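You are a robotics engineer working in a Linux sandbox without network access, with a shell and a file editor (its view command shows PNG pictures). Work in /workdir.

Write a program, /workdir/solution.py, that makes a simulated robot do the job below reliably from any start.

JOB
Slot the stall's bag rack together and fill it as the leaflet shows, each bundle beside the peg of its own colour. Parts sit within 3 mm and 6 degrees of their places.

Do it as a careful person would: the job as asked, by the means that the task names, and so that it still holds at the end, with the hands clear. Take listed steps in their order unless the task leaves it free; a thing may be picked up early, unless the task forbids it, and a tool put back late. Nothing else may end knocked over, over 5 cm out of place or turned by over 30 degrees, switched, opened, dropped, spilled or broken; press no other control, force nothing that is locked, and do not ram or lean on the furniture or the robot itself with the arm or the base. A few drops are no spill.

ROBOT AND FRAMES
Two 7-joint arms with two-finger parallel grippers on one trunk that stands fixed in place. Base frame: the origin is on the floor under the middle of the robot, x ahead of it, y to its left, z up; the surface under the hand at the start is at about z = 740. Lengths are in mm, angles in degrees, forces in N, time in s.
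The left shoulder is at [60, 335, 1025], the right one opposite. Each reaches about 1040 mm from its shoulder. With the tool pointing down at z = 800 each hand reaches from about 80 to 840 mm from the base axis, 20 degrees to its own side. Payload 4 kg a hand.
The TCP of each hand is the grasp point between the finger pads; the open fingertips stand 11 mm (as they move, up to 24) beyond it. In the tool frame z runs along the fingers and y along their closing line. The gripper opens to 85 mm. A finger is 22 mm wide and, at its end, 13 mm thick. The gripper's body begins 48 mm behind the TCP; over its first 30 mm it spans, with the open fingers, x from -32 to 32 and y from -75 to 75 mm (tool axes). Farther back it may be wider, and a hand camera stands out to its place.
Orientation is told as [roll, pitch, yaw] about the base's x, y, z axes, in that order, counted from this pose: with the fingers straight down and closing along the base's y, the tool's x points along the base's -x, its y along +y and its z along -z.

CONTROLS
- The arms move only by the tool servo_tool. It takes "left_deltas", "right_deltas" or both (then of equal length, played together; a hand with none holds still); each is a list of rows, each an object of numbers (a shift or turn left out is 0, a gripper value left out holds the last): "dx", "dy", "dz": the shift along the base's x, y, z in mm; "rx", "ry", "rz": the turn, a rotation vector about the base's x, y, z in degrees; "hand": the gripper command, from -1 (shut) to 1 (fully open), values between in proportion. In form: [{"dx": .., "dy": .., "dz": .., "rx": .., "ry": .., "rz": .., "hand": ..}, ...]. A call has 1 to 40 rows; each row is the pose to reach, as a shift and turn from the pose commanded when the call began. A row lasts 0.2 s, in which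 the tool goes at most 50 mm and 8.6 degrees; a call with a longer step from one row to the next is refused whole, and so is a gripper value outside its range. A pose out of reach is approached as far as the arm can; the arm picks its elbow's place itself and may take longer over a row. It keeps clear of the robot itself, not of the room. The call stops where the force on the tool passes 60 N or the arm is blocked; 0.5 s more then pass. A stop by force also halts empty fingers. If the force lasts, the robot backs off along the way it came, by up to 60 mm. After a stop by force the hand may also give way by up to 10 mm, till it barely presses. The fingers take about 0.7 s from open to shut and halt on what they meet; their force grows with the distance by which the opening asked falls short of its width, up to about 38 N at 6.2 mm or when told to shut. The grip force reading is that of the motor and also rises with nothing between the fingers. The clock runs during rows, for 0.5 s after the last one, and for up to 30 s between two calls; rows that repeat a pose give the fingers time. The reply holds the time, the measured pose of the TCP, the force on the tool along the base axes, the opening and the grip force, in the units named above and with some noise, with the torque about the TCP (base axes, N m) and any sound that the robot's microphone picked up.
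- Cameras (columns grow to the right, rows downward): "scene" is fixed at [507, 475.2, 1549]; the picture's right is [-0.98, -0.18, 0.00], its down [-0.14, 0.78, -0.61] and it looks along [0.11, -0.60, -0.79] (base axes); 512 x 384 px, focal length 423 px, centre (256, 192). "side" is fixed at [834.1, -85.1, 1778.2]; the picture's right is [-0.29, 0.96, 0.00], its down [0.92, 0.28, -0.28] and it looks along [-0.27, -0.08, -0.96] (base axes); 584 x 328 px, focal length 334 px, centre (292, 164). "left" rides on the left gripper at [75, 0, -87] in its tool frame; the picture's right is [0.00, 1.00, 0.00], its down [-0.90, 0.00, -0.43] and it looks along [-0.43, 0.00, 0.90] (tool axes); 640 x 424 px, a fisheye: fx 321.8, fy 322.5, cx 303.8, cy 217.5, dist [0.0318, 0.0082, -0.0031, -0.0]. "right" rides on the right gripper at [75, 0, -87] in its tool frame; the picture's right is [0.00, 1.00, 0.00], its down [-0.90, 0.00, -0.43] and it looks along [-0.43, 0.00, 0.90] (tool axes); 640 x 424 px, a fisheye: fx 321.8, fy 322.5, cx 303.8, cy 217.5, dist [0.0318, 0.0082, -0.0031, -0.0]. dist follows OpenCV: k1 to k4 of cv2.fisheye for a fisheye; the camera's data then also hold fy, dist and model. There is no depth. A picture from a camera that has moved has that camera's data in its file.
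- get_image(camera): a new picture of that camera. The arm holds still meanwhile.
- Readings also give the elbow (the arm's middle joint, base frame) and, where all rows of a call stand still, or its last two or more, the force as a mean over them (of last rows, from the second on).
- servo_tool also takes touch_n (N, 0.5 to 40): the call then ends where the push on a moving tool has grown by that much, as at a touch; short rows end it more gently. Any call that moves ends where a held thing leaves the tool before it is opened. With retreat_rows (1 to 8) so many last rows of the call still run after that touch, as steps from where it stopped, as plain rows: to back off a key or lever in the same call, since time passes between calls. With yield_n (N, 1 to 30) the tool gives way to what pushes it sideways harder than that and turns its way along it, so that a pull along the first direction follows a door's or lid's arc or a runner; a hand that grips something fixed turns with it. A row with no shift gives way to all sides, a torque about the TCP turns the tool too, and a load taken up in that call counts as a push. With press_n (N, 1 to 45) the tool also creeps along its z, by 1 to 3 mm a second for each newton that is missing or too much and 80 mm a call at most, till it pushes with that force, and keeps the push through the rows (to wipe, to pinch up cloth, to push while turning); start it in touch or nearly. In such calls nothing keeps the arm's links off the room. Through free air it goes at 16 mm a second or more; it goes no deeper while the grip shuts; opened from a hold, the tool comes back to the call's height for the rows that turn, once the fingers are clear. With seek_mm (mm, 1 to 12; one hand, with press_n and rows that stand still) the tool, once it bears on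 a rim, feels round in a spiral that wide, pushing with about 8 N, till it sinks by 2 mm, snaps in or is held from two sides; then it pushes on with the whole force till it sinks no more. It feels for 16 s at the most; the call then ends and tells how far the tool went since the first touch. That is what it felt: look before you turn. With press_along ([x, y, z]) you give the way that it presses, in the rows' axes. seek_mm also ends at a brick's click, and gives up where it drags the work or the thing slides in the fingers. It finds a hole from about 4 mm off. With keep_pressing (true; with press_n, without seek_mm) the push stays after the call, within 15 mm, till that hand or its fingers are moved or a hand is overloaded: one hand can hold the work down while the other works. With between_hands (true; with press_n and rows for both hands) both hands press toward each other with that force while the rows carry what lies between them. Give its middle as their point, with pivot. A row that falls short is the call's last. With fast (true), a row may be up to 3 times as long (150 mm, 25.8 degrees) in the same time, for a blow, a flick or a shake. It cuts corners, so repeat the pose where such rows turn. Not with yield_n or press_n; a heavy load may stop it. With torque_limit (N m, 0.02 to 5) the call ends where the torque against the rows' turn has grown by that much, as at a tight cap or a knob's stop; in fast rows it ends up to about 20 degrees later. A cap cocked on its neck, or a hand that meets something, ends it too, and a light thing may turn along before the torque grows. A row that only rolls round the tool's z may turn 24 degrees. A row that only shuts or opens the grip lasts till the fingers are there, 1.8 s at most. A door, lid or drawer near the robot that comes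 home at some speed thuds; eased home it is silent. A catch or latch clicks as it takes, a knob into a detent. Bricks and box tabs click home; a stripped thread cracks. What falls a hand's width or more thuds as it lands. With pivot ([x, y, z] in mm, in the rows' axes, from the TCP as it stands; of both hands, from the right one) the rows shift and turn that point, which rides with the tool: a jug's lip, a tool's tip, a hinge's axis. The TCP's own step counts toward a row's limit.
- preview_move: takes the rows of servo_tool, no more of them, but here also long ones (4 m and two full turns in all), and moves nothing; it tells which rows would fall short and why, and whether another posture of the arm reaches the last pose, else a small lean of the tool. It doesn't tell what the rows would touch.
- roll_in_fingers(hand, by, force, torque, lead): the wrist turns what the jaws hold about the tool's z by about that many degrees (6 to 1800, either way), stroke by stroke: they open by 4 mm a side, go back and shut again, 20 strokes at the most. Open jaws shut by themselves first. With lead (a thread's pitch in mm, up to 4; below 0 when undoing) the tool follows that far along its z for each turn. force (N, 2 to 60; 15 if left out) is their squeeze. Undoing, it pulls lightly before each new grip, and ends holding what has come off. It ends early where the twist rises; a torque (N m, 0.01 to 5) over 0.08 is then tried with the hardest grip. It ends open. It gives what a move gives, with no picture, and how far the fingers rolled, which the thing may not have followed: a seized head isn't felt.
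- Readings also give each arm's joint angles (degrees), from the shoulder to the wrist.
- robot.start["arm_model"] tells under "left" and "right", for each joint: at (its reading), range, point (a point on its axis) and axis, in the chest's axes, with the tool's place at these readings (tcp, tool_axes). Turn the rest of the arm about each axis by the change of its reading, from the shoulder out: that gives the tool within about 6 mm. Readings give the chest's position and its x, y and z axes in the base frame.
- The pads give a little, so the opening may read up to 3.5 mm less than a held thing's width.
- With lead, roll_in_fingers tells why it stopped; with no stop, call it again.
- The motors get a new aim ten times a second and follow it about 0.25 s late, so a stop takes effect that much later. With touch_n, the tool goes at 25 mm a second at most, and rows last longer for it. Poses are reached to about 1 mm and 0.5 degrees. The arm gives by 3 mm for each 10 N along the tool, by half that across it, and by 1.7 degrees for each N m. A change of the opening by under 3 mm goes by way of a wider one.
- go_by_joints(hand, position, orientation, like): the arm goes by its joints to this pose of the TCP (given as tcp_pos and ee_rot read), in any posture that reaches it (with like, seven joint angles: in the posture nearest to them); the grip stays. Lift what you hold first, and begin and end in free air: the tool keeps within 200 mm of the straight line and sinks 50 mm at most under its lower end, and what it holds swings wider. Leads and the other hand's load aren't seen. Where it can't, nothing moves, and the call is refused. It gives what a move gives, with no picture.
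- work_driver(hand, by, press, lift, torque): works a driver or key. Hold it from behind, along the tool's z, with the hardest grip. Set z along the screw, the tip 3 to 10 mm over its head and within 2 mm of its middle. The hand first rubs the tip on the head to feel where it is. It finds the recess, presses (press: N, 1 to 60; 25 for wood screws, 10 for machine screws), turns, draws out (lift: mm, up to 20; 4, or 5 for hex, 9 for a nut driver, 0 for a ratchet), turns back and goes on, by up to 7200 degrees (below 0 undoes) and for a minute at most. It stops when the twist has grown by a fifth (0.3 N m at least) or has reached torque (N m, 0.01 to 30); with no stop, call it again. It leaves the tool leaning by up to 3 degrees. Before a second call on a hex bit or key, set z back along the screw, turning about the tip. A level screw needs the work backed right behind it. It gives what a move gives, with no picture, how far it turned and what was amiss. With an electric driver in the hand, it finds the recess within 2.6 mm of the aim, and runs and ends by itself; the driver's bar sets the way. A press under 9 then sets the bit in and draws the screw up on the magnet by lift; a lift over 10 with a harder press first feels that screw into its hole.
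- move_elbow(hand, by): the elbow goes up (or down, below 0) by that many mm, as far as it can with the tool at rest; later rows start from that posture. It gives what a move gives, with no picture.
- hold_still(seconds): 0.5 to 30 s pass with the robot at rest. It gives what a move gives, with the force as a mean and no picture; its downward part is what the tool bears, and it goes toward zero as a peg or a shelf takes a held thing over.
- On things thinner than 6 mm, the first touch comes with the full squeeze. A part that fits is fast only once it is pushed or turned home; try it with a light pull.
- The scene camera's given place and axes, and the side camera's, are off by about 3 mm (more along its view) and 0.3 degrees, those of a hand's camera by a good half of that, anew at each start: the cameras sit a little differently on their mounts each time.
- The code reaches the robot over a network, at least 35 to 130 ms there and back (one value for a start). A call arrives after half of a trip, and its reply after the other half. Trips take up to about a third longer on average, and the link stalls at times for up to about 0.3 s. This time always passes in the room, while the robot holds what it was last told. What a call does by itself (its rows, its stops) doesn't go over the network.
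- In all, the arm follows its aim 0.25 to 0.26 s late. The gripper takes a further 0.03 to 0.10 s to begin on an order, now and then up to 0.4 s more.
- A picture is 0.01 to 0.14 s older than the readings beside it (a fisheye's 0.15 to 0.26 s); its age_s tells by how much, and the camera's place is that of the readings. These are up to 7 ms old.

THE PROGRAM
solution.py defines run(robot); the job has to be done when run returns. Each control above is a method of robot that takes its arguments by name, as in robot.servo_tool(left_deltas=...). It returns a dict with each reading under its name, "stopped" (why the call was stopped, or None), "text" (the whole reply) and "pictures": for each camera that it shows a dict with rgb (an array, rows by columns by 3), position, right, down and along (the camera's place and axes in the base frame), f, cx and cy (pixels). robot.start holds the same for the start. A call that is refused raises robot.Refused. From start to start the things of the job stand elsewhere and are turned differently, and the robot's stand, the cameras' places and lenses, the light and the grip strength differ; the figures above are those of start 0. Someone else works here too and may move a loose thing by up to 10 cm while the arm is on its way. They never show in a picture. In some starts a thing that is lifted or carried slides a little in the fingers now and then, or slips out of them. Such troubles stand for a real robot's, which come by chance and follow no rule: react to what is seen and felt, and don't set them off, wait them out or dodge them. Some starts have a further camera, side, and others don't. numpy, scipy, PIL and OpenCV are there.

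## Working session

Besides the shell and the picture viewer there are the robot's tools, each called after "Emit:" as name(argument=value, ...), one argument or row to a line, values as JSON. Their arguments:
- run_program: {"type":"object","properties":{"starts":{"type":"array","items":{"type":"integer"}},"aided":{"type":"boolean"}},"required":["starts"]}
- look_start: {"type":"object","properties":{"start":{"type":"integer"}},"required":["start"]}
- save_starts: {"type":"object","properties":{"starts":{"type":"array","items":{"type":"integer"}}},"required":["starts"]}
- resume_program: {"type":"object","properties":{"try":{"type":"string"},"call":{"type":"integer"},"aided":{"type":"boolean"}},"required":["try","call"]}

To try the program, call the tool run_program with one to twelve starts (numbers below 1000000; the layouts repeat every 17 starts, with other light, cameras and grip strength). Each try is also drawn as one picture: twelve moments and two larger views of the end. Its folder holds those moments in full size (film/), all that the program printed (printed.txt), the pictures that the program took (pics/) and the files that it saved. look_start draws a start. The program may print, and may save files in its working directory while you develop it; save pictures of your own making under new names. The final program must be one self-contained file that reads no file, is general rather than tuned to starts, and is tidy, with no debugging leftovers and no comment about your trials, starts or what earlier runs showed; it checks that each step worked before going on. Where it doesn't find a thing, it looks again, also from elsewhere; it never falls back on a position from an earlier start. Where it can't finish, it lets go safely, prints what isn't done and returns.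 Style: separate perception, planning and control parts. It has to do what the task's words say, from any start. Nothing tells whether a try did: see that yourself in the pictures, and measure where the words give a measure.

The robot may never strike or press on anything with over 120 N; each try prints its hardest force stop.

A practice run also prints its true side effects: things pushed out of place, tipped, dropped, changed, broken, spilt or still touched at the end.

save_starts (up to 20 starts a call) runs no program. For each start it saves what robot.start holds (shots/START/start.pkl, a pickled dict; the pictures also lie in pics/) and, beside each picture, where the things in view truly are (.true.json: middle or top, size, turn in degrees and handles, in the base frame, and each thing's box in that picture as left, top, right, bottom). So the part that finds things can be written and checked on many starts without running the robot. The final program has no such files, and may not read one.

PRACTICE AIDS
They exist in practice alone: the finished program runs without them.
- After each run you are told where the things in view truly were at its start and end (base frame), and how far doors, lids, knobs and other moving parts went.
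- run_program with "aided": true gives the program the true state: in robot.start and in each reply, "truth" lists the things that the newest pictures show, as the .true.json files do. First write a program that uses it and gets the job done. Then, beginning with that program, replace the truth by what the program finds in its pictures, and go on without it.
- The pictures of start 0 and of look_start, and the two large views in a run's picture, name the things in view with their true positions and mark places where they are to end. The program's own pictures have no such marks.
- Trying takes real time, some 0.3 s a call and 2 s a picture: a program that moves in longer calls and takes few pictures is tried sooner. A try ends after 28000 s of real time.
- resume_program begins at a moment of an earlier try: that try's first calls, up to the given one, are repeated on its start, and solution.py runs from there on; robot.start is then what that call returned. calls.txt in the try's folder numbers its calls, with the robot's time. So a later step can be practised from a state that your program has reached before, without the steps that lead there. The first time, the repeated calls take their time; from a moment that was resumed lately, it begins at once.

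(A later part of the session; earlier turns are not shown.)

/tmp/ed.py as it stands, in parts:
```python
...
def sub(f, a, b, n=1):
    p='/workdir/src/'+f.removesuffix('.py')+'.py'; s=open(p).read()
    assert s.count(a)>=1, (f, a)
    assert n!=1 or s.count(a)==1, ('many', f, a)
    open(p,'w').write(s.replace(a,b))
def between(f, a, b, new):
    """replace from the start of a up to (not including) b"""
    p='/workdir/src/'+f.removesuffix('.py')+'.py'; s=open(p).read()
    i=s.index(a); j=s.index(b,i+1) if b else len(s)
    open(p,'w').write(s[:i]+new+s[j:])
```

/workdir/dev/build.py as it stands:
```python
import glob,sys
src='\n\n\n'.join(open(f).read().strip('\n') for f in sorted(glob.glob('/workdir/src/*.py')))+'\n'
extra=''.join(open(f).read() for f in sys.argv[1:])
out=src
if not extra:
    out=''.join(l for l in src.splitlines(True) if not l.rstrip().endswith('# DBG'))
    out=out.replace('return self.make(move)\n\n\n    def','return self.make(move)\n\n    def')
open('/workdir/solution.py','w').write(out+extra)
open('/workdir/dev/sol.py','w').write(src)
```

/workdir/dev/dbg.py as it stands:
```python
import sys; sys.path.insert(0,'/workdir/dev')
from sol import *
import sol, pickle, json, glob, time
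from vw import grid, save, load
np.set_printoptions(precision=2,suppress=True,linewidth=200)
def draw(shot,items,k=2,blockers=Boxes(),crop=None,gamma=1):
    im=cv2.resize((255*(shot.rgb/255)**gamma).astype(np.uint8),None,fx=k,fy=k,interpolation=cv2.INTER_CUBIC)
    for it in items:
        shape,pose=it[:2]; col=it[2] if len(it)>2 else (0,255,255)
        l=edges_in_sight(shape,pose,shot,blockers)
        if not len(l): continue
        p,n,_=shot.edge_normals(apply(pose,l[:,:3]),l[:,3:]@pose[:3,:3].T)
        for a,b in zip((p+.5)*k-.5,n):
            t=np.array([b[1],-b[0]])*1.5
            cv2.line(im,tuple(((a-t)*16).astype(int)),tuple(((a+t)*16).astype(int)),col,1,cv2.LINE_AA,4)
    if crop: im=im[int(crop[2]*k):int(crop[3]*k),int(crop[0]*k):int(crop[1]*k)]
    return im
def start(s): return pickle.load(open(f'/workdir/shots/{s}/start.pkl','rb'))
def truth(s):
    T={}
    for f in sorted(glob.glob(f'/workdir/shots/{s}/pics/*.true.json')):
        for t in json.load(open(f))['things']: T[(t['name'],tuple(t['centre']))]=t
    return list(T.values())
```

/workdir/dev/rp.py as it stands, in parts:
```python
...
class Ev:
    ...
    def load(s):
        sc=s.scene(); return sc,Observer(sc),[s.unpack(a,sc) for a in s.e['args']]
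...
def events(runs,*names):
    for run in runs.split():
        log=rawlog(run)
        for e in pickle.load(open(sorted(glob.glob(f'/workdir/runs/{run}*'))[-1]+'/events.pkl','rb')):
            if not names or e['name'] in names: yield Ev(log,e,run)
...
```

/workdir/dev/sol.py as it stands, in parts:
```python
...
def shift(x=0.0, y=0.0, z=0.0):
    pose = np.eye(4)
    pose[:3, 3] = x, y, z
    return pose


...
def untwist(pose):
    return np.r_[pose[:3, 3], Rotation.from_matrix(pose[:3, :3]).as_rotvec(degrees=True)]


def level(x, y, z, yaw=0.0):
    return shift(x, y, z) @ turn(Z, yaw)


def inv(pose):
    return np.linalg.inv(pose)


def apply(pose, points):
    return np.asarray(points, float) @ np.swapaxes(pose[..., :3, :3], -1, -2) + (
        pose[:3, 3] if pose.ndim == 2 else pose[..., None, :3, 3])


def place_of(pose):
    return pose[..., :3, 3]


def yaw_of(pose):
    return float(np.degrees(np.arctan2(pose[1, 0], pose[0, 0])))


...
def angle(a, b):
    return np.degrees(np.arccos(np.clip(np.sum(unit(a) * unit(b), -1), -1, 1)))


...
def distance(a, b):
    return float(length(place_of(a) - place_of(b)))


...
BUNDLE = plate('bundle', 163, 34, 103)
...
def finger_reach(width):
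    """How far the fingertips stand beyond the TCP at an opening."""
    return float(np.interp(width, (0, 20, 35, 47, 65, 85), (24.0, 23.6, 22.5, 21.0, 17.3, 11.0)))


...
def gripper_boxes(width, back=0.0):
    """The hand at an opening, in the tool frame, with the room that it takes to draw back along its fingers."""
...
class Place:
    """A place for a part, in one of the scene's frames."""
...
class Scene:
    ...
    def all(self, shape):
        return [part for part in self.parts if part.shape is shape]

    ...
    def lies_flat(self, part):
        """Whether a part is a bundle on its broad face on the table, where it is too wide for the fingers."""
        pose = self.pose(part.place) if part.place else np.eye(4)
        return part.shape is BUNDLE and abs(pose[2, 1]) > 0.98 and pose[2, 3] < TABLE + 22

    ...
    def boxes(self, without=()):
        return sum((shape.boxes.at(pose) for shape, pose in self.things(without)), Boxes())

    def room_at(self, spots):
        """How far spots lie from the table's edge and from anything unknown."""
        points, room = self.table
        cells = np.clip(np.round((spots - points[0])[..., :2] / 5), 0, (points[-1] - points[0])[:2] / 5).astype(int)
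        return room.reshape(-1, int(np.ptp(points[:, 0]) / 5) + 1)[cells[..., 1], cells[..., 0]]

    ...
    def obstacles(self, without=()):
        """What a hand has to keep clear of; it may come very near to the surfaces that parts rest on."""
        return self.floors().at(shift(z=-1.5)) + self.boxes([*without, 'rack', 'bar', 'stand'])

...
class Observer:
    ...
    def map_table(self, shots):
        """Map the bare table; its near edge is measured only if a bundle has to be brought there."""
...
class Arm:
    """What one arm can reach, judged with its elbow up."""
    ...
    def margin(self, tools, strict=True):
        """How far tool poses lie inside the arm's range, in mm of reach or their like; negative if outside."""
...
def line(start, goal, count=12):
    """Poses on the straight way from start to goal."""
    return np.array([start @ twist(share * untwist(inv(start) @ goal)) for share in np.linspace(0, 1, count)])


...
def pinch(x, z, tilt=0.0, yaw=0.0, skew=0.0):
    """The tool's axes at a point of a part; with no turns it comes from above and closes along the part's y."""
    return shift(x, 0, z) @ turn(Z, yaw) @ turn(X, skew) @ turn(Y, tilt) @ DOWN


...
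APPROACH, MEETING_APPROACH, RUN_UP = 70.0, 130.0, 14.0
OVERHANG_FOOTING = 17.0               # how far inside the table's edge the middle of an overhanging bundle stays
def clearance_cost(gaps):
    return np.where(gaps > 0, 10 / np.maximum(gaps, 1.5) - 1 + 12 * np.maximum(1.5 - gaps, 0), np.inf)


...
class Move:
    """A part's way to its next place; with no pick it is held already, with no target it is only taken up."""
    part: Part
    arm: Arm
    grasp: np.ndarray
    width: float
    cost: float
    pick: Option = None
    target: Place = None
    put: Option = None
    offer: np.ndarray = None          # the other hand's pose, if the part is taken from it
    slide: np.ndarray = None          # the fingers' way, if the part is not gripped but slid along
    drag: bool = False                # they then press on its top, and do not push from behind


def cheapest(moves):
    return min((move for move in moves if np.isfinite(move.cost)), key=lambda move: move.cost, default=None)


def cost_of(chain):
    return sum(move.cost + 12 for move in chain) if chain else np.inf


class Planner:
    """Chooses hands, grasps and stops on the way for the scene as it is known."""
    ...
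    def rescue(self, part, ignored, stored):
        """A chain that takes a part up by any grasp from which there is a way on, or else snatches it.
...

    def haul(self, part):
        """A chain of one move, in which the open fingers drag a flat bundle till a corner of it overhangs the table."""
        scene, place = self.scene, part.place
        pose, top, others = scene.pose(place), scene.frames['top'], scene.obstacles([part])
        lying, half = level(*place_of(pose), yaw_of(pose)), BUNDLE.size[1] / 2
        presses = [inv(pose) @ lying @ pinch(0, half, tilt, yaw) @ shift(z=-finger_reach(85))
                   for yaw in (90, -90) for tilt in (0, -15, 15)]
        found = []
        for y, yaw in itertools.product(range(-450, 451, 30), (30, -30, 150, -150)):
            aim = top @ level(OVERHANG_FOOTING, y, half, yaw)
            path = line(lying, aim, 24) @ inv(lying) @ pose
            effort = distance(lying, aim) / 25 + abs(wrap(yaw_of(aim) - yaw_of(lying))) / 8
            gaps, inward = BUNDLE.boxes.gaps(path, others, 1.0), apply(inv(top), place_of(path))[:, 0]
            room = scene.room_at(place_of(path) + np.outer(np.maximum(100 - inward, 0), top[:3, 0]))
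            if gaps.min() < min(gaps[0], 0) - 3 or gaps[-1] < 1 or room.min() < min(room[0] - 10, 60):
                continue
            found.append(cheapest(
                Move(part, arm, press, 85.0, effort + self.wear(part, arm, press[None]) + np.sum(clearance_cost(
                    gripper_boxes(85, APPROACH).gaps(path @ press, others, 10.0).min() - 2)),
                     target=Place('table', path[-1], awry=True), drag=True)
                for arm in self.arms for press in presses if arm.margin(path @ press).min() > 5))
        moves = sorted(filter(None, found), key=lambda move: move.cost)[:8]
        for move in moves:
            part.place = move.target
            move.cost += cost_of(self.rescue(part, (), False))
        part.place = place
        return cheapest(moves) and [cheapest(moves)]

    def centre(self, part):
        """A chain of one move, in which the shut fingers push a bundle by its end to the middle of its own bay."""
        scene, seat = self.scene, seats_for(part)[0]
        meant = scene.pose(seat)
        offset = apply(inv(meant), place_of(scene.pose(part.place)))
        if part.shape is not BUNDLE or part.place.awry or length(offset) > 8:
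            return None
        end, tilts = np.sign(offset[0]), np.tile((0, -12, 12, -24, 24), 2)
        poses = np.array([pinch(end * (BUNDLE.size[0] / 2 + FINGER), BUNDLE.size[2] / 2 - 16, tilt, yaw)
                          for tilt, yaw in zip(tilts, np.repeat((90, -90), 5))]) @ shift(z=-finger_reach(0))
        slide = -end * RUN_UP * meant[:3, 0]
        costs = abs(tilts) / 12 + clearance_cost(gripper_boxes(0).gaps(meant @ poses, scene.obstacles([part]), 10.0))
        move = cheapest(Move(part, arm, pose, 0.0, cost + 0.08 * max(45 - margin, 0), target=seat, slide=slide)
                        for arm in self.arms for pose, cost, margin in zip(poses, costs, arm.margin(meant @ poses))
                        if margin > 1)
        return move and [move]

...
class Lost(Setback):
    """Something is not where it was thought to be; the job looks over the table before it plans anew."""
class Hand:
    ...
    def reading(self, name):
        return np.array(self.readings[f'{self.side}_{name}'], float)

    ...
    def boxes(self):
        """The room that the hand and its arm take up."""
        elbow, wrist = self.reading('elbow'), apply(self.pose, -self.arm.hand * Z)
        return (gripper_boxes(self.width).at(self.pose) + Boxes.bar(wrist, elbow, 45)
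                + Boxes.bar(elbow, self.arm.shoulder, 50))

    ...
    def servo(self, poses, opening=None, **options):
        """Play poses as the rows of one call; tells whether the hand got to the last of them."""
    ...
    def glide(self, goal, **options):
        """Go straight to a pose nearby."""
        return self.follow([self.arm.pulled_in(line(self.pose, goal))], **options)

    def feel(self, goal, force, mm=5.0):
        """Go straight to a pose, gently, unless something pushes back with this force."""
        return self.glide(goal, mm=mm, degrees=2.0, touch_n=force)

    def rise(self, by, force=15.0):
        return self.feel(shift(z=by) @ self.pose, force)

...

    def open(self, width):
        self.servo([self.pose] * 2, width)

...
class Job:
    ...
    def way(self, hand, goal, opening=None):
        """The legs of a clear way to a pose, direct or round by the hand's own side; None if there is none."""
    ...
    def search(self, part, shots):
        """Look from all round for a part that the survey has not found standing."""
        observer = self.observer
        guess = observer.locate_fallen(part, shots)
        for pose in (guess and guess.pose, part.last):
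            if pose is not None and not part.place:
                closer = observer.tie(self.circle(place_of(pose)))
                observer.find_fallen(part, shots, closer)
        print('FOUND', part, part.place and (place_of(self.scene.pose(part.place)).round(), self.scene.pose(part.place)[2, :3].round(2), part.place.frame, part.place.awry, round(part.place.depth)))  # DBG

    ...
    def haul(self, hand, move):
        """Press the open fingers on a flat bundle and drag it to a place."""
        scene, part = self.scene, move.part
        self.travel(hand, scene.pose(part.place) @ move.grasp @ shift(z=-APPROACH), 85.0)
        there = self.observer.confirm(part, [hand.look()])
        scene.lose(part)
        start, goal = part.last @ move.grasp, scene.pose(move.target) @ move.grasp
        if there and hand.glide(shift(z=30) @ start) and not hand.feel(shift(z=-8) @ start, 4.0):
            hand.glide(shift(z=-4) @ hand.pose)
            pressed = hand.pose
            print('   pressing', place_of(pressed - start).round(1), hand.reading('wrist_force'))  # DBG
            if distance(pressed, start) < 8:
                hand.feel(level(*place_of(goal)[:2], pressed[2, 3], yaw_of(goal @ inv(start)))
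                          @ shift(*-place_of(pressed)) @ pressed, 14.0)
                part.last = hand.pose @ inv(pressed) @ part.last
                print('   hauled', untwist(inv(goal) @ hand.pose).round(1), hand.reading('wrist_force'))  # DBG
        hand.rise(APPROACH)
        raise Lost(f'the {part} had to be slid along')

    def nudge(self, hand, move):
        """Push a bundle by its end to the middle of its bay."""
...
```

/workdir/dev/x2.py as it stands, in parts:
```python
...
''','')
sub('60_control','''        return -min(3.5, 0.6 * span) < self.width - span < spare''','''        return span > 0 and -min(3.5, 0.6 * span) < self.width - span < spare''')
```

```bash
cd /workdir/dev; cat > /tmp/b6.py <<'E'
import sys; sys.path.insert(0,'/workdir/dev')
from rp import *
import time
for run in sys.argv[1:]:
    e=list(events(run,'map_table'))[-1]; sc,ob,args=e.load(); shots=args[0]; st=e.log[0][2]
    arms=[Arm(s,st['arm_model'][s],np.array(st['chest position'])) for s in('left','right')]
    ob.map_table(shots); pl=Planner(sc,arms)
    part=[p for p in sc.parts if sc.lies_flat(p)]
    print(run,e.i,[str(p) for p in part],'top' in sc.frames)
    if not part: continue
    part=part[0]; place=part.place
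    pose, top, others = sc.pose(place), sc.frames['top'], sc.obstacles([part])
    print(place_of(pose).round(1),round(yaw_of(pose)),pose[2,:3].round(3),place_of(top).round(),round(yaw_of(top),1))
    print([(str(p),place_of(sc.pose(p.place)).round().tolist()) for p in sc.all(BUNDLE)], place_of(sc.frames['rack']).round())
    lying, half = level(*place_of(pose), yaw_of(pose)), BUNDLE.size[1] / 2
    for y, yaw in itertools.product(range(-450, 451, 30), (30, -30, 150, -150)):
        aim = top @ level(OVERHANG_FOOTING, y, half, yaw)
        if distance(aim,lying)>260: continue
        path = line(lying, aim, 24) @ inv(lying) @ pose
        gaps, inward = BUNDLE.boxes.gaps(path, others, 1.0), apply(inv(top), place_of(path))[:, 0]
        room = sc.room_at(place_of(path) + np.outer(np.maximum(100 - inward, 0), top[:3, 0]))
        ok=not(gaps.min() < min(gaps[0], 0) - 3 or gaps[-1] < 1 or room.min() < min(room[0] - 10, 60))
        c=None
        if ok and yaw in (30,-30):
            part.place=Place('table', path[-1], awry=True); c=cost_of(pl.rescue(part,(),False)); part.place=place
        if yaw in(30,-30): print('  ',place_of(aim)[:2].round(),yaw,'gaps',gaps[[0,-1]].round(1),gaps.min().round(1),'room',room[0].round(),room.min().round(),ok,c)
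    print(pl.haul(part) is not None)
E
OMP_NUM_THREADS=1 timeout 280 python3 /tmp/b6.py 028_start165 028_start185 > /tmp/o1.txt 2>&1 & OMP_NUM_THREADS=1 timeout 280 python3 /tmp/b6.py 028_start171 028_start183 > /tmp/o2.txt 2>&1; wait; cat /tmp/o1.txt /tmp/o2.txt
```

```text
028_start165 113 ['orange bundle'] True
[ 413.8 -459.6  757.9] -73 [ 0.   -1.   -0.01] [248. -90. 740.] -0.1
[('red bundle', [342.0, -71.0, 813.0]), ('green bundle', [666.0, -367.0, 792.0]), ('purple bundle', [444.0, -67.0, 814.0]), ('orange bundle', [414.0, -460.0, 758.0])] [413. -69. 762.]
   [ 265. -540.] 30 gaps [1. 1.] 1.0 room 105.0 30.0 False None
   [ 265. -540.] -30 gaps [1.  0.9] 0.9 room 105.0 30.0 False None
   [ 265. -510.] 30 gaps [1. 1.] 1.0 room 105.0 60.0 False None
   [ 265. -510.] -30 gaps [1.  0.9] 0.9 room 105.0 60.0 False None
   [ 265. -480.] 30 gaps [1. 1.] 1.0 room 105.0 90.0 False None
   [ 265. -480.] -30 gaps [1.  0.9] 0.9 room 105.0 90.0 False None
   [ 265. -450.] 30 gaps [1. 1.] 1.0 room 105.0 102.0 False None
   [ 265. -450.] -30 gaps [1.  0.9] 0.9 room 105.0 102.0 False None
   [ 265. -420.] 30 gaps [1. 1.] 1.0 room 105.0 102.0 False None
   [ 265. -420.] -30 gaps [1.  0.9] 0.9 room 105.0 102.0 False None
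   [ 265. -390.] 30 gaps [1. 1.] 1.0 room 105.0 102.0 False None
   [ 265. -390.] -30 gaps [1.  0.9] 0.9 room 105.0 102.0 False None
   [ 265. -360.] 30 gaps [  1.  -15.4] -15.4 room 105.0 102.0 False None
   [ 265. -360.] -30 gaps [1.  0.9] 0.9 room 105.0 102.0 False None
   [ 265. -330.] 30 gaps [  1.  -19.1] -19.1 room 105.0 102.0 False None
   [ 265. -330.] -30 gaps [ 1. -5.] -9.0 room 105.0 102.0 False None
   [ 265. -300.] 30 gaps [  1.  -20.2] -20.2 room 105.0 102.0 False None
   [ 265. -300.] -30 gaps [  1.  -19.2] -19.2 room 105.0 102.0 False None
   [ 265. -270.] 30 gaps [  1.  -20.7] -20.7 room 105.0 102.0 False None
   [ 265. -270.] -30 gaps [  1.  -19.1] -19.1 room 105.0 102.0 False None
False
028_start185 156 ['orange bundle'] True
[ 519.7 -292.1  758.3] 54 [ 0.01 -1.    0.01] [450.  15. 740.] 0.1
[('red bundle', [556.0, 24.0, 812.0]), ('green bundle', [830.0, -315.0, 791.0]), ('purple bundle', [654.0, 23.0, 812.0]), ('orange bundle', [520.0, -292.0, 758.0])] [624.  23. 760.]
   [ 468. -435.] 30 gaps [1.  0.5] 0.5 room 100.0 34.0 False None
   [ 468. -435.] -30 gaps [1.  0.9] 0.9 room 100.0 34.0 False None
   [ 467. -405.] 30 gaps [1.  0.5] 0.5 room 100.0 62.0 False None
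   [ 467. -405.] -30 gaps [1.  0.9] 0.9 room 100.0 62.0 False None
   [ 467. -375.] 30 gaps [1.  0.5] 0.5 room 100.0 91.0 False None
   [ 467. -375.] -30 gaps [1.  0.9] 0.9 room 100.0 91.0 False None
   [ 467. -345.] 30 gaps [1.  0.5] 0.5 room 100.0 100.0 False None
   [ 467. -345.] -30 gaps [1.  0.9] 0.9 room 100.0 100.0 False None
   [ 467. -315.] 30 gaps [1.  0.5] 0.5 room 100.0 100.0 False None
   [ 467. -315.] -30 gaps [1.  0.9] 0.9 room 100.0 100.0 False None
   [ 467. -285.] 30 gaps [1.  0.5] 0.5 room 100.0 100.0 False None
   [ 467. -285.] -30 gaps [1.  0.9] 0.9 room 100.0 100.0 False None
   [ 467. -255.] 30 gaps [  1.  -15.2] -15.2 room 100.0 100.0 False None
   [ 467. -255.] -30 gaps [1.  0.9] 0.9 room 100.0 100.0 False None
   [ 467. -225.] 30 gaps [  1.  -15.7] -15.7 room 100.0 100.0 False None
   [ 467. -225.] -30 gaps [  1.  -10.3] -10.3 room 100.0 100.0 False None
   [ 467. -195.] 30 gaps [  1.  -16.1] -16.1 room 100.0 100.0 False None
   [ 467. -195.] -30 gaps [  1.  -15.8] -15.8 room 100.0 100.0 False None
   [ 467. -165.] 30 gaps [  1.  -17.4] -17.4 room 100.0 100.0 False None
   [ 467. -165.] -30 gaps [  1.  -16.1] -16.1 room 100.0 100.0 False None
   [ 467. -135.] 30 gaps [  1.  -17.8] -17.8 room 100.0 100.0 False None
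   [ 467. -135.] -30 gaps [  1.  -17.5] -17.5 room 100.0 100.0 False None
   [ 467. -105.] 30 gaps [  1.  -20.7] -20.7 room 100.0 100.0 False None
   [ 467. -105.] -30 gaps [  1.  -20.5] -20.5 room 100.0 100.0 False None
   [467. -75.] 30 gaps [  1.  -20.3] -20.9 room 100.0 98.0 False None
   [467. -75.] -30 gaps [  1.  -20.3] -20.7 room 100.0 98.0 False None
   [467. -45.] 30 gaps [  1.  -19.8] -21.0 room 100.0 81.0 False None
   [467. -45.] -30 gaps [  1. -20.] -20.8 room 100.0 81.0 False None
False
028_start171 132 ['red bundle'] True
[ 465.8 -330.2  758.1] 68 [-0.01 -1.    0.01] [399.  50. 740.] 0.0
[('red bundle', [466.0, -330.0, 758.0]), ('green bundle', [807.0, -259.0, 791.0]), ('purple bundle', [626.0, 72.0, 813.0]), ('orange bundle', [630.0, -331.0, 792.0])] [598.  73. 761.]
   [ 416. -400.] 30 gaps [1.  0.4] 0.4 room 90.0 21.0 False None
   [ 416. -400.] -30 gaps [1.  0.4] 0.4 room 90.0 21.0 False None
   [ 416. -370.] 30 gaps [1.  0.4] 0.4 room 90.0 50.0 False None
   [ 416. -370.] -30 gaps [1.  0.4] 0.4 room 90.0 50.0 False None
   [ 416. -340.] 30 gaps [1.  0.4] 0.4 room 90.0 80.0 False None
   [ 416. -340.] -30 gaps [1.  0.4] 0.4 room 90.0 80.0 False None
   [ 416. -310.] 30 gaps [ 1.  -5.1] -5.1 room 90.0 90.0 False None
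   [ 416. -310.] -30 gaps [ 1.  -1.1] -1.1 room 90.0 90.0 False None
   [ 416. -280.] 30 gaps [  1.  -20.3] -20.6 room 90.0 90.0 False None
   [ 416. -280.] -30 gaps [  1.  -20.7] -20.9 room 90.0 90.0 False None
   [ 416. -250.] 30 gaps [  1.  -20.3] -20.9 room 90.0 90.0 False None
   [ 416. -250.] -30 gaps [  1.  -20.4] -21.1 room 90.0 90.0 False None
   [ 416. -220.] 30 gaps [  1.  -20.2] -21.0 room 90.0 90.0 False None
   [ 416. -220.] -30 gaps [  1.  -20.1] -21.2 room 90.0 90.0 False None
   [ 416. -190.] 30 gaps [  1.  -17.7] -21.2 room 90.0 90.0 False None
   [ 416. -190.] -30 gaps [  1.  -19.8] -21.3 room 90.0 90.0 False None
   [ 416. -160.] 30 gaps [  1.  -17.9] -21.2 room 90.0 90.0 False None
   [ 416. -160.] -30 gaps [  1.  -17.1] -21.4 room 90.0 90.0 False None
   [ 416. -130.] 30 gaps [  1.  -18.1] -21.3 room 90.0 90.0 False None
   [ 416. -130.] -30 gaps [  1.  -17.5] -21.4 room 90.0 90.0 False None
   [ 416. -100.] 30 gaps [  1.  -18.1] -21.3 room 90.0 90.0 False None
   [ 416. -100.] -30 gaps [  1.  -17.8] -21.4 room 90.0 90.0 False None
False
028_start183 160 ['orange bundle'] True
[ 362.3 -368.   757.7] -109 [ 0.   -1.   -0.01] [299. -35. 740.] -0.1
[('red bundle', [625.0, -68.0, 814.0]), ('green bundle', [751.0, -294.0, 792.0]), ('purple bundle', [527.0, -70.0, 813.0]), ('orange bundle', [362.0, -368.0, 758.0])] [556. -70. 762.]
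   [ 315. -485.] 30 gaps [1.  0.9] 0.9 room 102.0 30.0 False None
   [ 315. -485.] -30 gaps [1.  0.8] 0.8 room 102.0 30.0 False None
   [ 315. -455.] 30 gaps [1.  0.9] 0.9 room 102.0 60.0 False None
   [ 315. -455.] -30 gaps [1.  0.8] 0.8 room 102.0 60.0 False None
   [ 315. -425.] 30 gaps [1.  0.9] 0.9 room 102.0 90.0 False None
   [ 315. -425.] -30 gaps [1.  0.8] 0.8 room 102.0 90.0 False None
   [ 315. -395.] 30 gaps [1.  0.9] 0.9 room 102.0 102.0 False None
   [ 315. -395.] -30 gaps [1.  0.8] 0.8 room 102.0 102.0 False None
   [ 315. -365.] 30 gaps [1.  0.9] 0.9 room 102.0 102.0 False None
   [ 315. -365.] -30 gaps [1.  0.8] 0.8 room 102.0 102.0 False None
   [ 315. -335.] 30 gaps [1.  0.9] 0.9 room 102.0 102.0 False None
   [ 315. -335.] -30 gaps [1.  0.8] 0.8 room 102.0 102.0 False None
   [ 316. -305.] 30 gaps [  1.  -18.4] -18.4 room 102.0 101.0 False None
   [ 316. -305.] -30 gaps [1.  0.8] -2.9 room 102.0 101.0 False None
   [ 316. -275.] 30 gaps [  1.  -18.4] -18.4 room 102.0 101.0 False None
   [ 316. -275.] -30 gaps [ 1.  -8.9] -15.6 room 102.0 101.0 False None
   [ 316. -245.] 30 gaps [  1.  -18.8] -18.8 room 102.0 101.0 False None
   [ 316. -245.] -30 gaps [  1.  -18.5] -18.5 room 102.0 101.0 False None
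   [ 316. -215.] 30 gaps [  1.  -19.9] -19.9 room 102.0 101.0 False None
   [ 316. -215.] -30 gaps [  1.  -18.4] -18.4 room 102.0 101.0 False None
   [ 316. -185.] 30 gaps [  1.  -20.2] -20.2 room 102.0 101.0 False None
   [ 316. -185.] -30 gaps [  1.  -19.6] -19.6 room 102.0 101.0 False None
   [ 316. -155.] 30 gaps [  1.  -20.5] -20.5 room 102.0 101.0 False None
   [ 316. -155.] -30 gaps [  1. -20.] -20.0 room 102.0 101.0 False None
   [ 316. -125.] 30 gaps [ 1.  -7.7] -20.6 room 102.0 101.0 False None
   [ 316. -125.] -30 gaps [  1.  -20.3] -20.3 room 102.0 101.0 False None
False
```

```bash
cd /workdir; grep -h -E "pressing|hauled" runs/028_*/dbg.txt runs/028_*/printed.txt 2>/dev/null | sort -u | head -20; grep -h -B1 -A1 -E "pressing" runs/02[2-6]_*/dbg.txt | head -30; grep -n "room_at" src/*.py; cat dev/ed.py
```

```text
[117]    pressing [-0.6  1.  -2.9] [-2.6  0.3  6.3]
[118]    hauled [ 0.2 -1.3  2.2  0.3  0.7  0. ] [3.1 1.5 6.6]
[118]    pressing [ 0.2 -0.2  0.4] [-1.5  0.7  9. ]
[119]    hauled [ 1.  -1.3 -1.6  0.7  0.1 -0.3] [-0.3  1.4  7. ]
[92]    pressing [-0.4  0.4 -2. ] [-1.6  0.3  6.6]
[94]    hauled [-0.6 -0.3  1.4 -0.1  0.1 -0.3] [ 1.2 -0.8  6.7]
src/40_scene.py:141:    def room_at(self, spots):
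src/55_plan.py:421:            free = (gaps > min(gaps[0], 0) - 3) & (scene.room_at(place_of(moves @ pose)) > 25)
src/55_plan.py:468:            room = scene.room_at(place_of(path) + np.outer(np.maximum(100 - inward, 0), top[:3, 0]))
src/55_plan.py:607:            poses = poses[scene.room_at(apply(poses, part.shape.boxes.corners())).min(1) > 12]
import sys
def sub(f, a, b, n=1):
    p='/workdir/src/'+f.removesuffix('.py')+'.py'; s=open(p).read()
    assert s.count(a)>=1, (f, a)
    assert n!=1 or s.count(a)==1, ('many', f, a)
    open(p,'w').write(s.replace(a,b))
def between(f, a, b, new):
    """replace from the start of a up to (not including) b"""
    p='/workdir/src/'+f.removesuffix('.py')+'.py'; s=open(p).read()
    i=s.index(a); j=s.index(b,i+1) if b else len(s)
    open(p,'w').write(s[:i]+new+s[j:])
```

```bash
cd /workdir/dev; grep -n -A8 "^def line" ../src/10_geom.py; cat > /tmp/b7.py <<'E'
import sys; sys.path.insert(0,'/workdir/dev')
from rp import *
import time
for run in sys.argv[1:]:
    e=list(events(run,'map_table'))[-1]; sc,ob,args=e.load(); shots=args[0]; st=e.log[0][2]
    arms=[Arm(s,st['arm_model'][s],np.array(st['chest position'])) for s in('left','right')]
    ob.map_table(shots); pl=Planner(sc,arms)
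    part=[p for p in sc.parts if sc.lies_flat(p)][0]; place=part.place
    pose, top, others = sc.pose(place), sc.frames['top'], sc.obstacles([part])
    lying, half = level(*place_of(pose), yaw_of(pose)), BUNDLE.size[1] / 2
    y0=apply(inv(top),place_of(pose))[1]
    print(run,place_of(pose).round(),round(yaw_of(pose)))
    for dy in (0,-50):
      out=[]
      for yaw in range(-90,90,15):
        aim = top @ level(OVERHANG_FOOTING, y0+dy, half, yaw)
        part.place=Place('table', aim@inv(lying)@pose, awry=True); t=time.process_time(); c=cost_of(pl.rescue(part,(),False)); part.place=place
        out.append(f'{yaw}:{c:.0f}({time.process_time()-t:.1f})')
      print('  ',place_of(aim).round(),' '.join(out),flush=True)
E
OMP_NUM_THREADS=1 timeout 200 python3 /tmp/b7.py 028_start165 028_start185 > /tmp/o1.txt 2>&1 & OMP_NUM_THREADS=1 timeout 200 python3 /tmp/b7.py 028_start171 028_start183 > /tmp/o2.txt 2>&1; wait; cat /tmp/o1.txt /tmp/o2.txt
```

```text
028_start165 [ 414. -460.  758.] -73
   [ 265. -459.  757.] -90:inf(0.1) -75:inf(0.1) -60:inf(0.1) -45:inf(0.1) -30:43(0.7) -15:inf(0.1) 0:inf(0.1) 15:inf(0.1) 30:65(0.6) 45:inf(0.1) 60:inf(0.1) 75:inf(0.1)
   [ 265. -509.  757.] -90:inf(0.1) -75:inf(0.1) -60:inf(0.1) -45:inf(0.1) -30:43(0.6) -15:inf(0.1) 0:inf(0.1) 15:inf(0.1) 30:inf(0.1) 45:inf(0.1) 60:inf(0.1) 75:inf(0.1)
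028_start185 [ 520. -292.  758.] 54
   [ 467. -292.  757.] -90:39(0.5) -75:43(0.6) -60:37(0.9) -45:34(0.7) -30:33(0.5) -15:33(0.5) 0:33(0.6) 15:32(0.5) 30:27(0.4) 45:28(0.4) 60:30(0.5) 75:35(0.9)
   [ 467. -342.  757.] -90:39(0.5) -75:60(0.6) -60:37(1.0) -45:34(0.6) -30:33(0.4) -15:33(0.3) 0:32(0.3) 15:30(0.3) 30:27(0.3) 45:28(0.3) 60:30(0.3) 75:35(0.5)
028_start171 [ 466. -330.  758.] 68
   [ 416. -330.  757.] -90:63(1.1) -75:61(0.5) -60:66(2.0) -45:35(0.6) -30:35(0.3) -15:63(3.2) 0:61(1.0) 15:63(3.9) 30:35(0.9) 45:32(0.5) 60:66(2.4) 75:59(2.0)
   [ 416. -380.  757.] -90:63(0.8) -75:59(0.4) -60:65(1.7) -45:35(0.7) -30:36(0.5) -15:63(2.4) 0:61(0.8) 15:63(3.2) 30:35(0.4) 45:32(0.4) 60:68(2.1) 75:61(2.6)
028_start183 [ 362. -368.  758.] -109
   [ 315. -368.  757.] -90:inf(0.0) -75:inf(0.0) -60:67(0.5) -45:inf(0.1) -30:38(0.4) -15:43(0.4) 0:39(0.4) 15:41(0.4) 30:38(0.3) 45:inf(0.0) 60:67(0.6) 75:inf(0.0)
   [ 315. -418.  757.] -90:inf(0.0) -75:inf(0.0) -60:67(0.5) -45:inf(0.1) -30:38(0.4) -15:43(0.3) 0:41(0.5) 15:41(0.5) 30:38(0.5) 45:inf(0.1) 60:69(0.8) 75:inf(0.0)
```

```bash
cd /workdir; sed -n 125,167p src/40_scene.py; grep -n -A10 "def line\|def resample" src/*.py | head -40
```

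```text
        return [part for part in self.stored(name) if part.shape in (SIDE, WALL, POST) and (part.seat or name == 'bar')]

    def model(self, name):
        """A fixture together with the parts that stand fast in it, as one shape."""
        members = [(part.shape, part.place.local) for part in self.fast(name)]
        return assembly([(self.FIXTURES[name], np.eye(4)), *members])

    def things(self, without=()):
        """The shapes and poses of everything on the table but some parts, or fixtures given by name."""
        return ([(shape, self.frames[name]) for name, shape in self.FIXTURES.items()
                 if name in self.frames and name not in without]
                + [(part.shape, self.pose(part.place)) for part in self.parts if part.place and part not in without])

    def boxes(self, without=()):
        return sum((shape.boxes.at(pose) for shape, pose in self.things(without)), Boxes())

    def room_at(self, spots):
        """How far spots lie from the table's edge and from anything unknown."""
        points, room = self.table
        cells = np.clip(np.round((spots - points[0])[..., :2] / 5), 0, (points[-1] - points[0])[:2] / 5).astype(int)
        return room.reshape(-1, int(np.ptp(points[:, 0]) / 5) + 1)[cells[..., 1], cells[..., 0]]

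    def floors(self):
        return TOP.boxes.at(self.frames.get('top', shift(z=TABLE))) + self.boxes([*self.parts, 'leaflet'])

    def obstacles(self, without=()):
        """What a hand has to keep clear of; it may come very near to the surfaces that parts rest on."""
        return self.floors().at(shift(z=-1.5)) + self.boxes([*without, 'rack', 'bar', 'stand'])

    def lookalikes(self, peg):
        """The things that show a peg's colour too."""
        others = [part for part in self.parts if part is peg or part.colour != peg.colour]
        return self.boxes([*others, 'rack', 'bar', 'stand']).grown(2.5)

    def vacant(self, places, part=None):
        """Those of some places that are empty, but for a part that lies awry there."""
        taken = self.boxes([*self.FIXTURES, *([part] if part and part.place and part.place.awry else [])])
        return [place for place in places
                if place.frame in self.frames and taken.distances(place_of(self.pose(place))[None]).min(initial=99) > 5]

    def open_seats(self, part):
        taken = [other.seat.local for other in self.parts if other.seat and other is not part]
        return [seat for seat in seats_for(part) if all(distance(seat.local, local) > 1 for local in taken)]
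src/37_fallen.py:45:def lines_in_space(views, colour, longest, known, near, count=15):
src/37_fallen.py-46-    """The clearest straight edges that the pictures agree on, as pairs of end points.
src/37_fallen.py-47-
src/37_fallen.py-48-    Those drawn on the known things count for less. As many again are taken from near a likely spot, steep ones first,
src/37_fallen.py-49-    of which pictures from above show only short pieces.
src/37_fallen.py-50-    """
src/37_fallen.py-51-    plan = Plan(WORKSPACE, TABLE + 50, 1.2)
src/37_fallen.py-52-    found = [view.segments(plan, colour) for view in views]
src/37_fallen.py-53-    seen_by = np.repeat(np.arange(len(views)), [len(segments) for segments in found])
src/37_fallen.py-54-    eyes = np.array([view.shot.eye for view in views])[seen_by]
src/37_fallen.py-55-    rays = np.concatenate(found) - eyes[:, None]
--
src/50_reach.py:82:def line(start, goal, count=12):
src/50_reach.py-83-    """Poses on the straight way from start to goal."""
src/50_reach.py-84-    return np.array([start @ twist(share * untwist(inv(start) @ goal)) for share in np.linspace(0, 1, count)])
src/50_reach.py-85-
src/50_reach.py-86-
src/50_reach.py-87-def turned_between(poses):
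src/50_reach.py-88-    steps = poses[1:, :3, :3] @ poses[:-1, :3, :3].transpose(0, 2, 1)
src/50_reach.py-89-    return np.degrees(Rotation.from_matrix(steps).magnitude())
src/50_reach.py-90-
src/50_reach.py-91-
src/50_reach.py:92:def resample(poses, mm, degrees):
src/50_reach.py-93-    """Rows along a finely sampled path, none longer than mm or degrees, eased in and out."""
src/50_reach.py-94-    effort = np.maximum(length(np.diff(place_of(poses), axis=0)) / mm, turned_between(poses) / degrees)
src/50_reach.py-95-    effort = np.r_[0, np.cumsum(effort + 1e-9)]
src/50_reach.py-96-    total = effort[-1]
src/50_reach.py-97-    if total <= 2.5:
src/50_reach.py-98-        marks = np.linspace(0, total, int(np.ceil(total)) + 1)[1:]
src/50_reach.py-99-    else:
src/50_reach.py-100-        marks = np.r_[np.linspace(0.5, total - 0.5, int(np.ceil(total - 1)) + 1), total]
src/50_reach.py-101-    rows = []
src/50_reach.py-102-    for mark in marks:
```

```bash
cd /workdir/dev; cat > /tmp/e1.py <<'E'
import sys; sys.path.insert(0,'/workdir/dev')
from ed import *
between('55_plan','    def haul(self, part):','    def centre(self, part):','''    def drags(self, part, aims):
        """For each aim that can be reached, the move in which the open fingers drag a flat bundle there."""
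        scene, pose, top = self.scene, self.scene.pose(part.place), self.scene.frames['top']
        lying, others = level(*place_of(pose), yaw_of(pose)), scene.boxes([part])
        presses = [inv(pose) @ lying @ pinch(0, BUNDLE.size[1] / 2, tilt, yaw) @ shift(z=-finger_reach(85))
                   for yaw in (90, -90) for tilt in (0, -15, 15)]
        for aim in sorted(aims, key=lambda aim: distance(lying, aim)):
            path = line(lying, aim, 24) @ inv(lying) @ pose
            gaps, inward = BUNDLE.boxes.gaps(path, others, 10.0), apply(inv(top), place_of(path))[:, 0]
            room = scene.room_at(place_of(path) + np.outer(np.maximum(100 - inward, 0), top[:3, 0]))
            if gaps.min() < min(gaps[0], 0) - 3 or gaps[-1] < 8 or room.min() < min(room[0] - 10, 60):
                continue
            hand, target = gripper_boxes(85, APPROACH), Place('table', path[-1], awry=True)
            costs = [distance(lying, aim) / 25 + clearance_cost(hand.gaps(path @ press, others, 10.0)).max()
                     + angle((pose @ press)[:3, 2], -Z) / 5 for press in presses]
            yield cheapest(Move(part, arm, press, 85.0, cost, target=target, drag=True) for arm in self.arms
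                           for press, cost in zip(presses, costs) if arm.margin(path @ press).min() > 5)

    def haul(self, part):
        """A chain of one move, which brings a flat bundle to overhang the table, so that it can be gripped.

        It follows the fingers less well round a turn than along a straight way.
        """
        place, top, found = part.place, self.scene.frames['top'], []
        heading = 15 * round(yaw_of(inv(top) @ self.scene.pose(place)) / 15)
        for turned in range(-90, 91, 15):
            aims = [top @ level(OVERHANG_FOOTING, y, BUNDLE.size[1] / 2, heading + turned) for y in range(-450, 451, 30)]
            if move := next(filter(None, self.drags(part, aims)), None):
                part.place = move.target
                move.cost += abs(turned) / 2 + cost_of(self.rescue(part, (), False))
                part.place = place
                found.append(move)
        return cheapest(found) and [cheapest(found)]

''')
between('70_job',"        if there and hand.glide(shift(z=30) @ start)","        hand.rise(APPROACH)\n        raise Lost(f'the {part} had to be slid along')\n\n    def nudge",'''        if (there and hand.glide(shift(z=30) @ start) and not hand.feel(shift(z=-8) @ start, 4.0)
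                and distance(hand.pose, start) < 8):
            pressed = hand.pose
            hand.drag(level(*place_of(goal)[:2], pressed[2, 3], yaw_of(goal @ inv(start)))
                      @ shift(*-place_of(pressed)) @ pressed)
            part.last = hand.pose @ inv(pressed) @ part.last
            print('   hauled', place_of(part.last).round(), round(yaw_of(part.last)), untwist(inv(goal) @ hand.pose).round(1), hand.reading('wrist_force'))  # DBG
''')
sub('60_control','''    def open(self, width):''','''    def drag(self, goal):
        """Bear down on what the fingers touch, and take it along to a pose."""
        self.servo([self.pose] * 6 + [*line(self.pose, goal, 32), goal], press_n=20.0, press_along=[0, 0, -1])

    def open(self, width):''')
sub('55_plan',"""    drag: bool = False                # they then press on its top, and do not push from behind""","""    drag: bool = False                # whether they press on its top to slide it, and do not push from behind""")
sub('70_job',"""print('FOUND', part, part.place and (place_of(self.scene.pose(part.place)).round(),""","""print('FOUND', part, part.place and (place_of(self.scene.pose(part.place)).round(), round(yaw_of(self.scene.pose(part.place))),""")
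E
python3 /tmp/e1.py; cd /workdir; rm -rf /tmp/slots; python3 dev/build.py dev/wrap.py dev/flat.py; cd dev
cat > /tmp/b8.py <<'E'
import sys; sys.path.insert(0,'/workdir/dev')
from rp import *
import time
for run in sys.argv[1:]:
  for e in list(events(run,'map_table'))[1:]:
    sc,ob,args=e.load(); shots=args[0]; st=e.log[0][2]
    arms=[Arm(s,st['arm_model'][s],np.array(st['chest position'])) for s in('left','right')]
    ob.map_table(shots); pl=Planner(sc,arms)
    for part in [p for p in sc.parts if sc.lies_flat(p)]:
        pose=sc.pose(part.place); t=time.process_time(); ch=pl.haul(part)
        print(run,place_of(pose).round(),round(yaw_of(pose)),ch and (ch[0].arm.sign,place_of(ch[0].target.local).round(),round(yaw_of(ch[0].target.local)),round(ch[0].cost)),round(time.process_time()-t),flush=True)
E
OMP_NUM_THREADS=1 timeout 200 python3 /tmp/b8.py 028_start165 028_start185 > /tmp/o1.txt 2>&1 & OMP_NUM_THREADS=1 timeout 200 python3 /tmp/b8.py 028_start171 028_start183 > /tmp/o2.txt 2>&1; wait; cat /tmp/o1.txt /tmp/o2.txt
```

```text
028_start165 [ 414. -460.  758.] -73 (-1.0, array([ 265., -510.,  757.]), -30, 75) 3
028_start185 [ 620. -295.  757.] 73 (-1.0, array([ 467., -285.,  757.]), 60, 50) 8
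028_start185 [ 520. -292.  758.] 54 (-1.0, array([ 467., -285.,  757.]), 60, 32) 7
028_start171 [ 481. -278.  757.] -99 (-1.0, array([ 416., -335.,  757.]), -165, 96) 11
028_start171 [ 466. -330.  758.] 68 (-1.0, array([ 416., -340.,  757.]), 30, 59) 11
028_start183 [ 443. -356.  757.] 89 (-1.0, array([ 316., -360.,  757.]), 30, 76) 7
028_start183 [ 362. -368.  758.] -109 (-1.0, array([ 315., -365.,  757.]), -150, 65) 5
```

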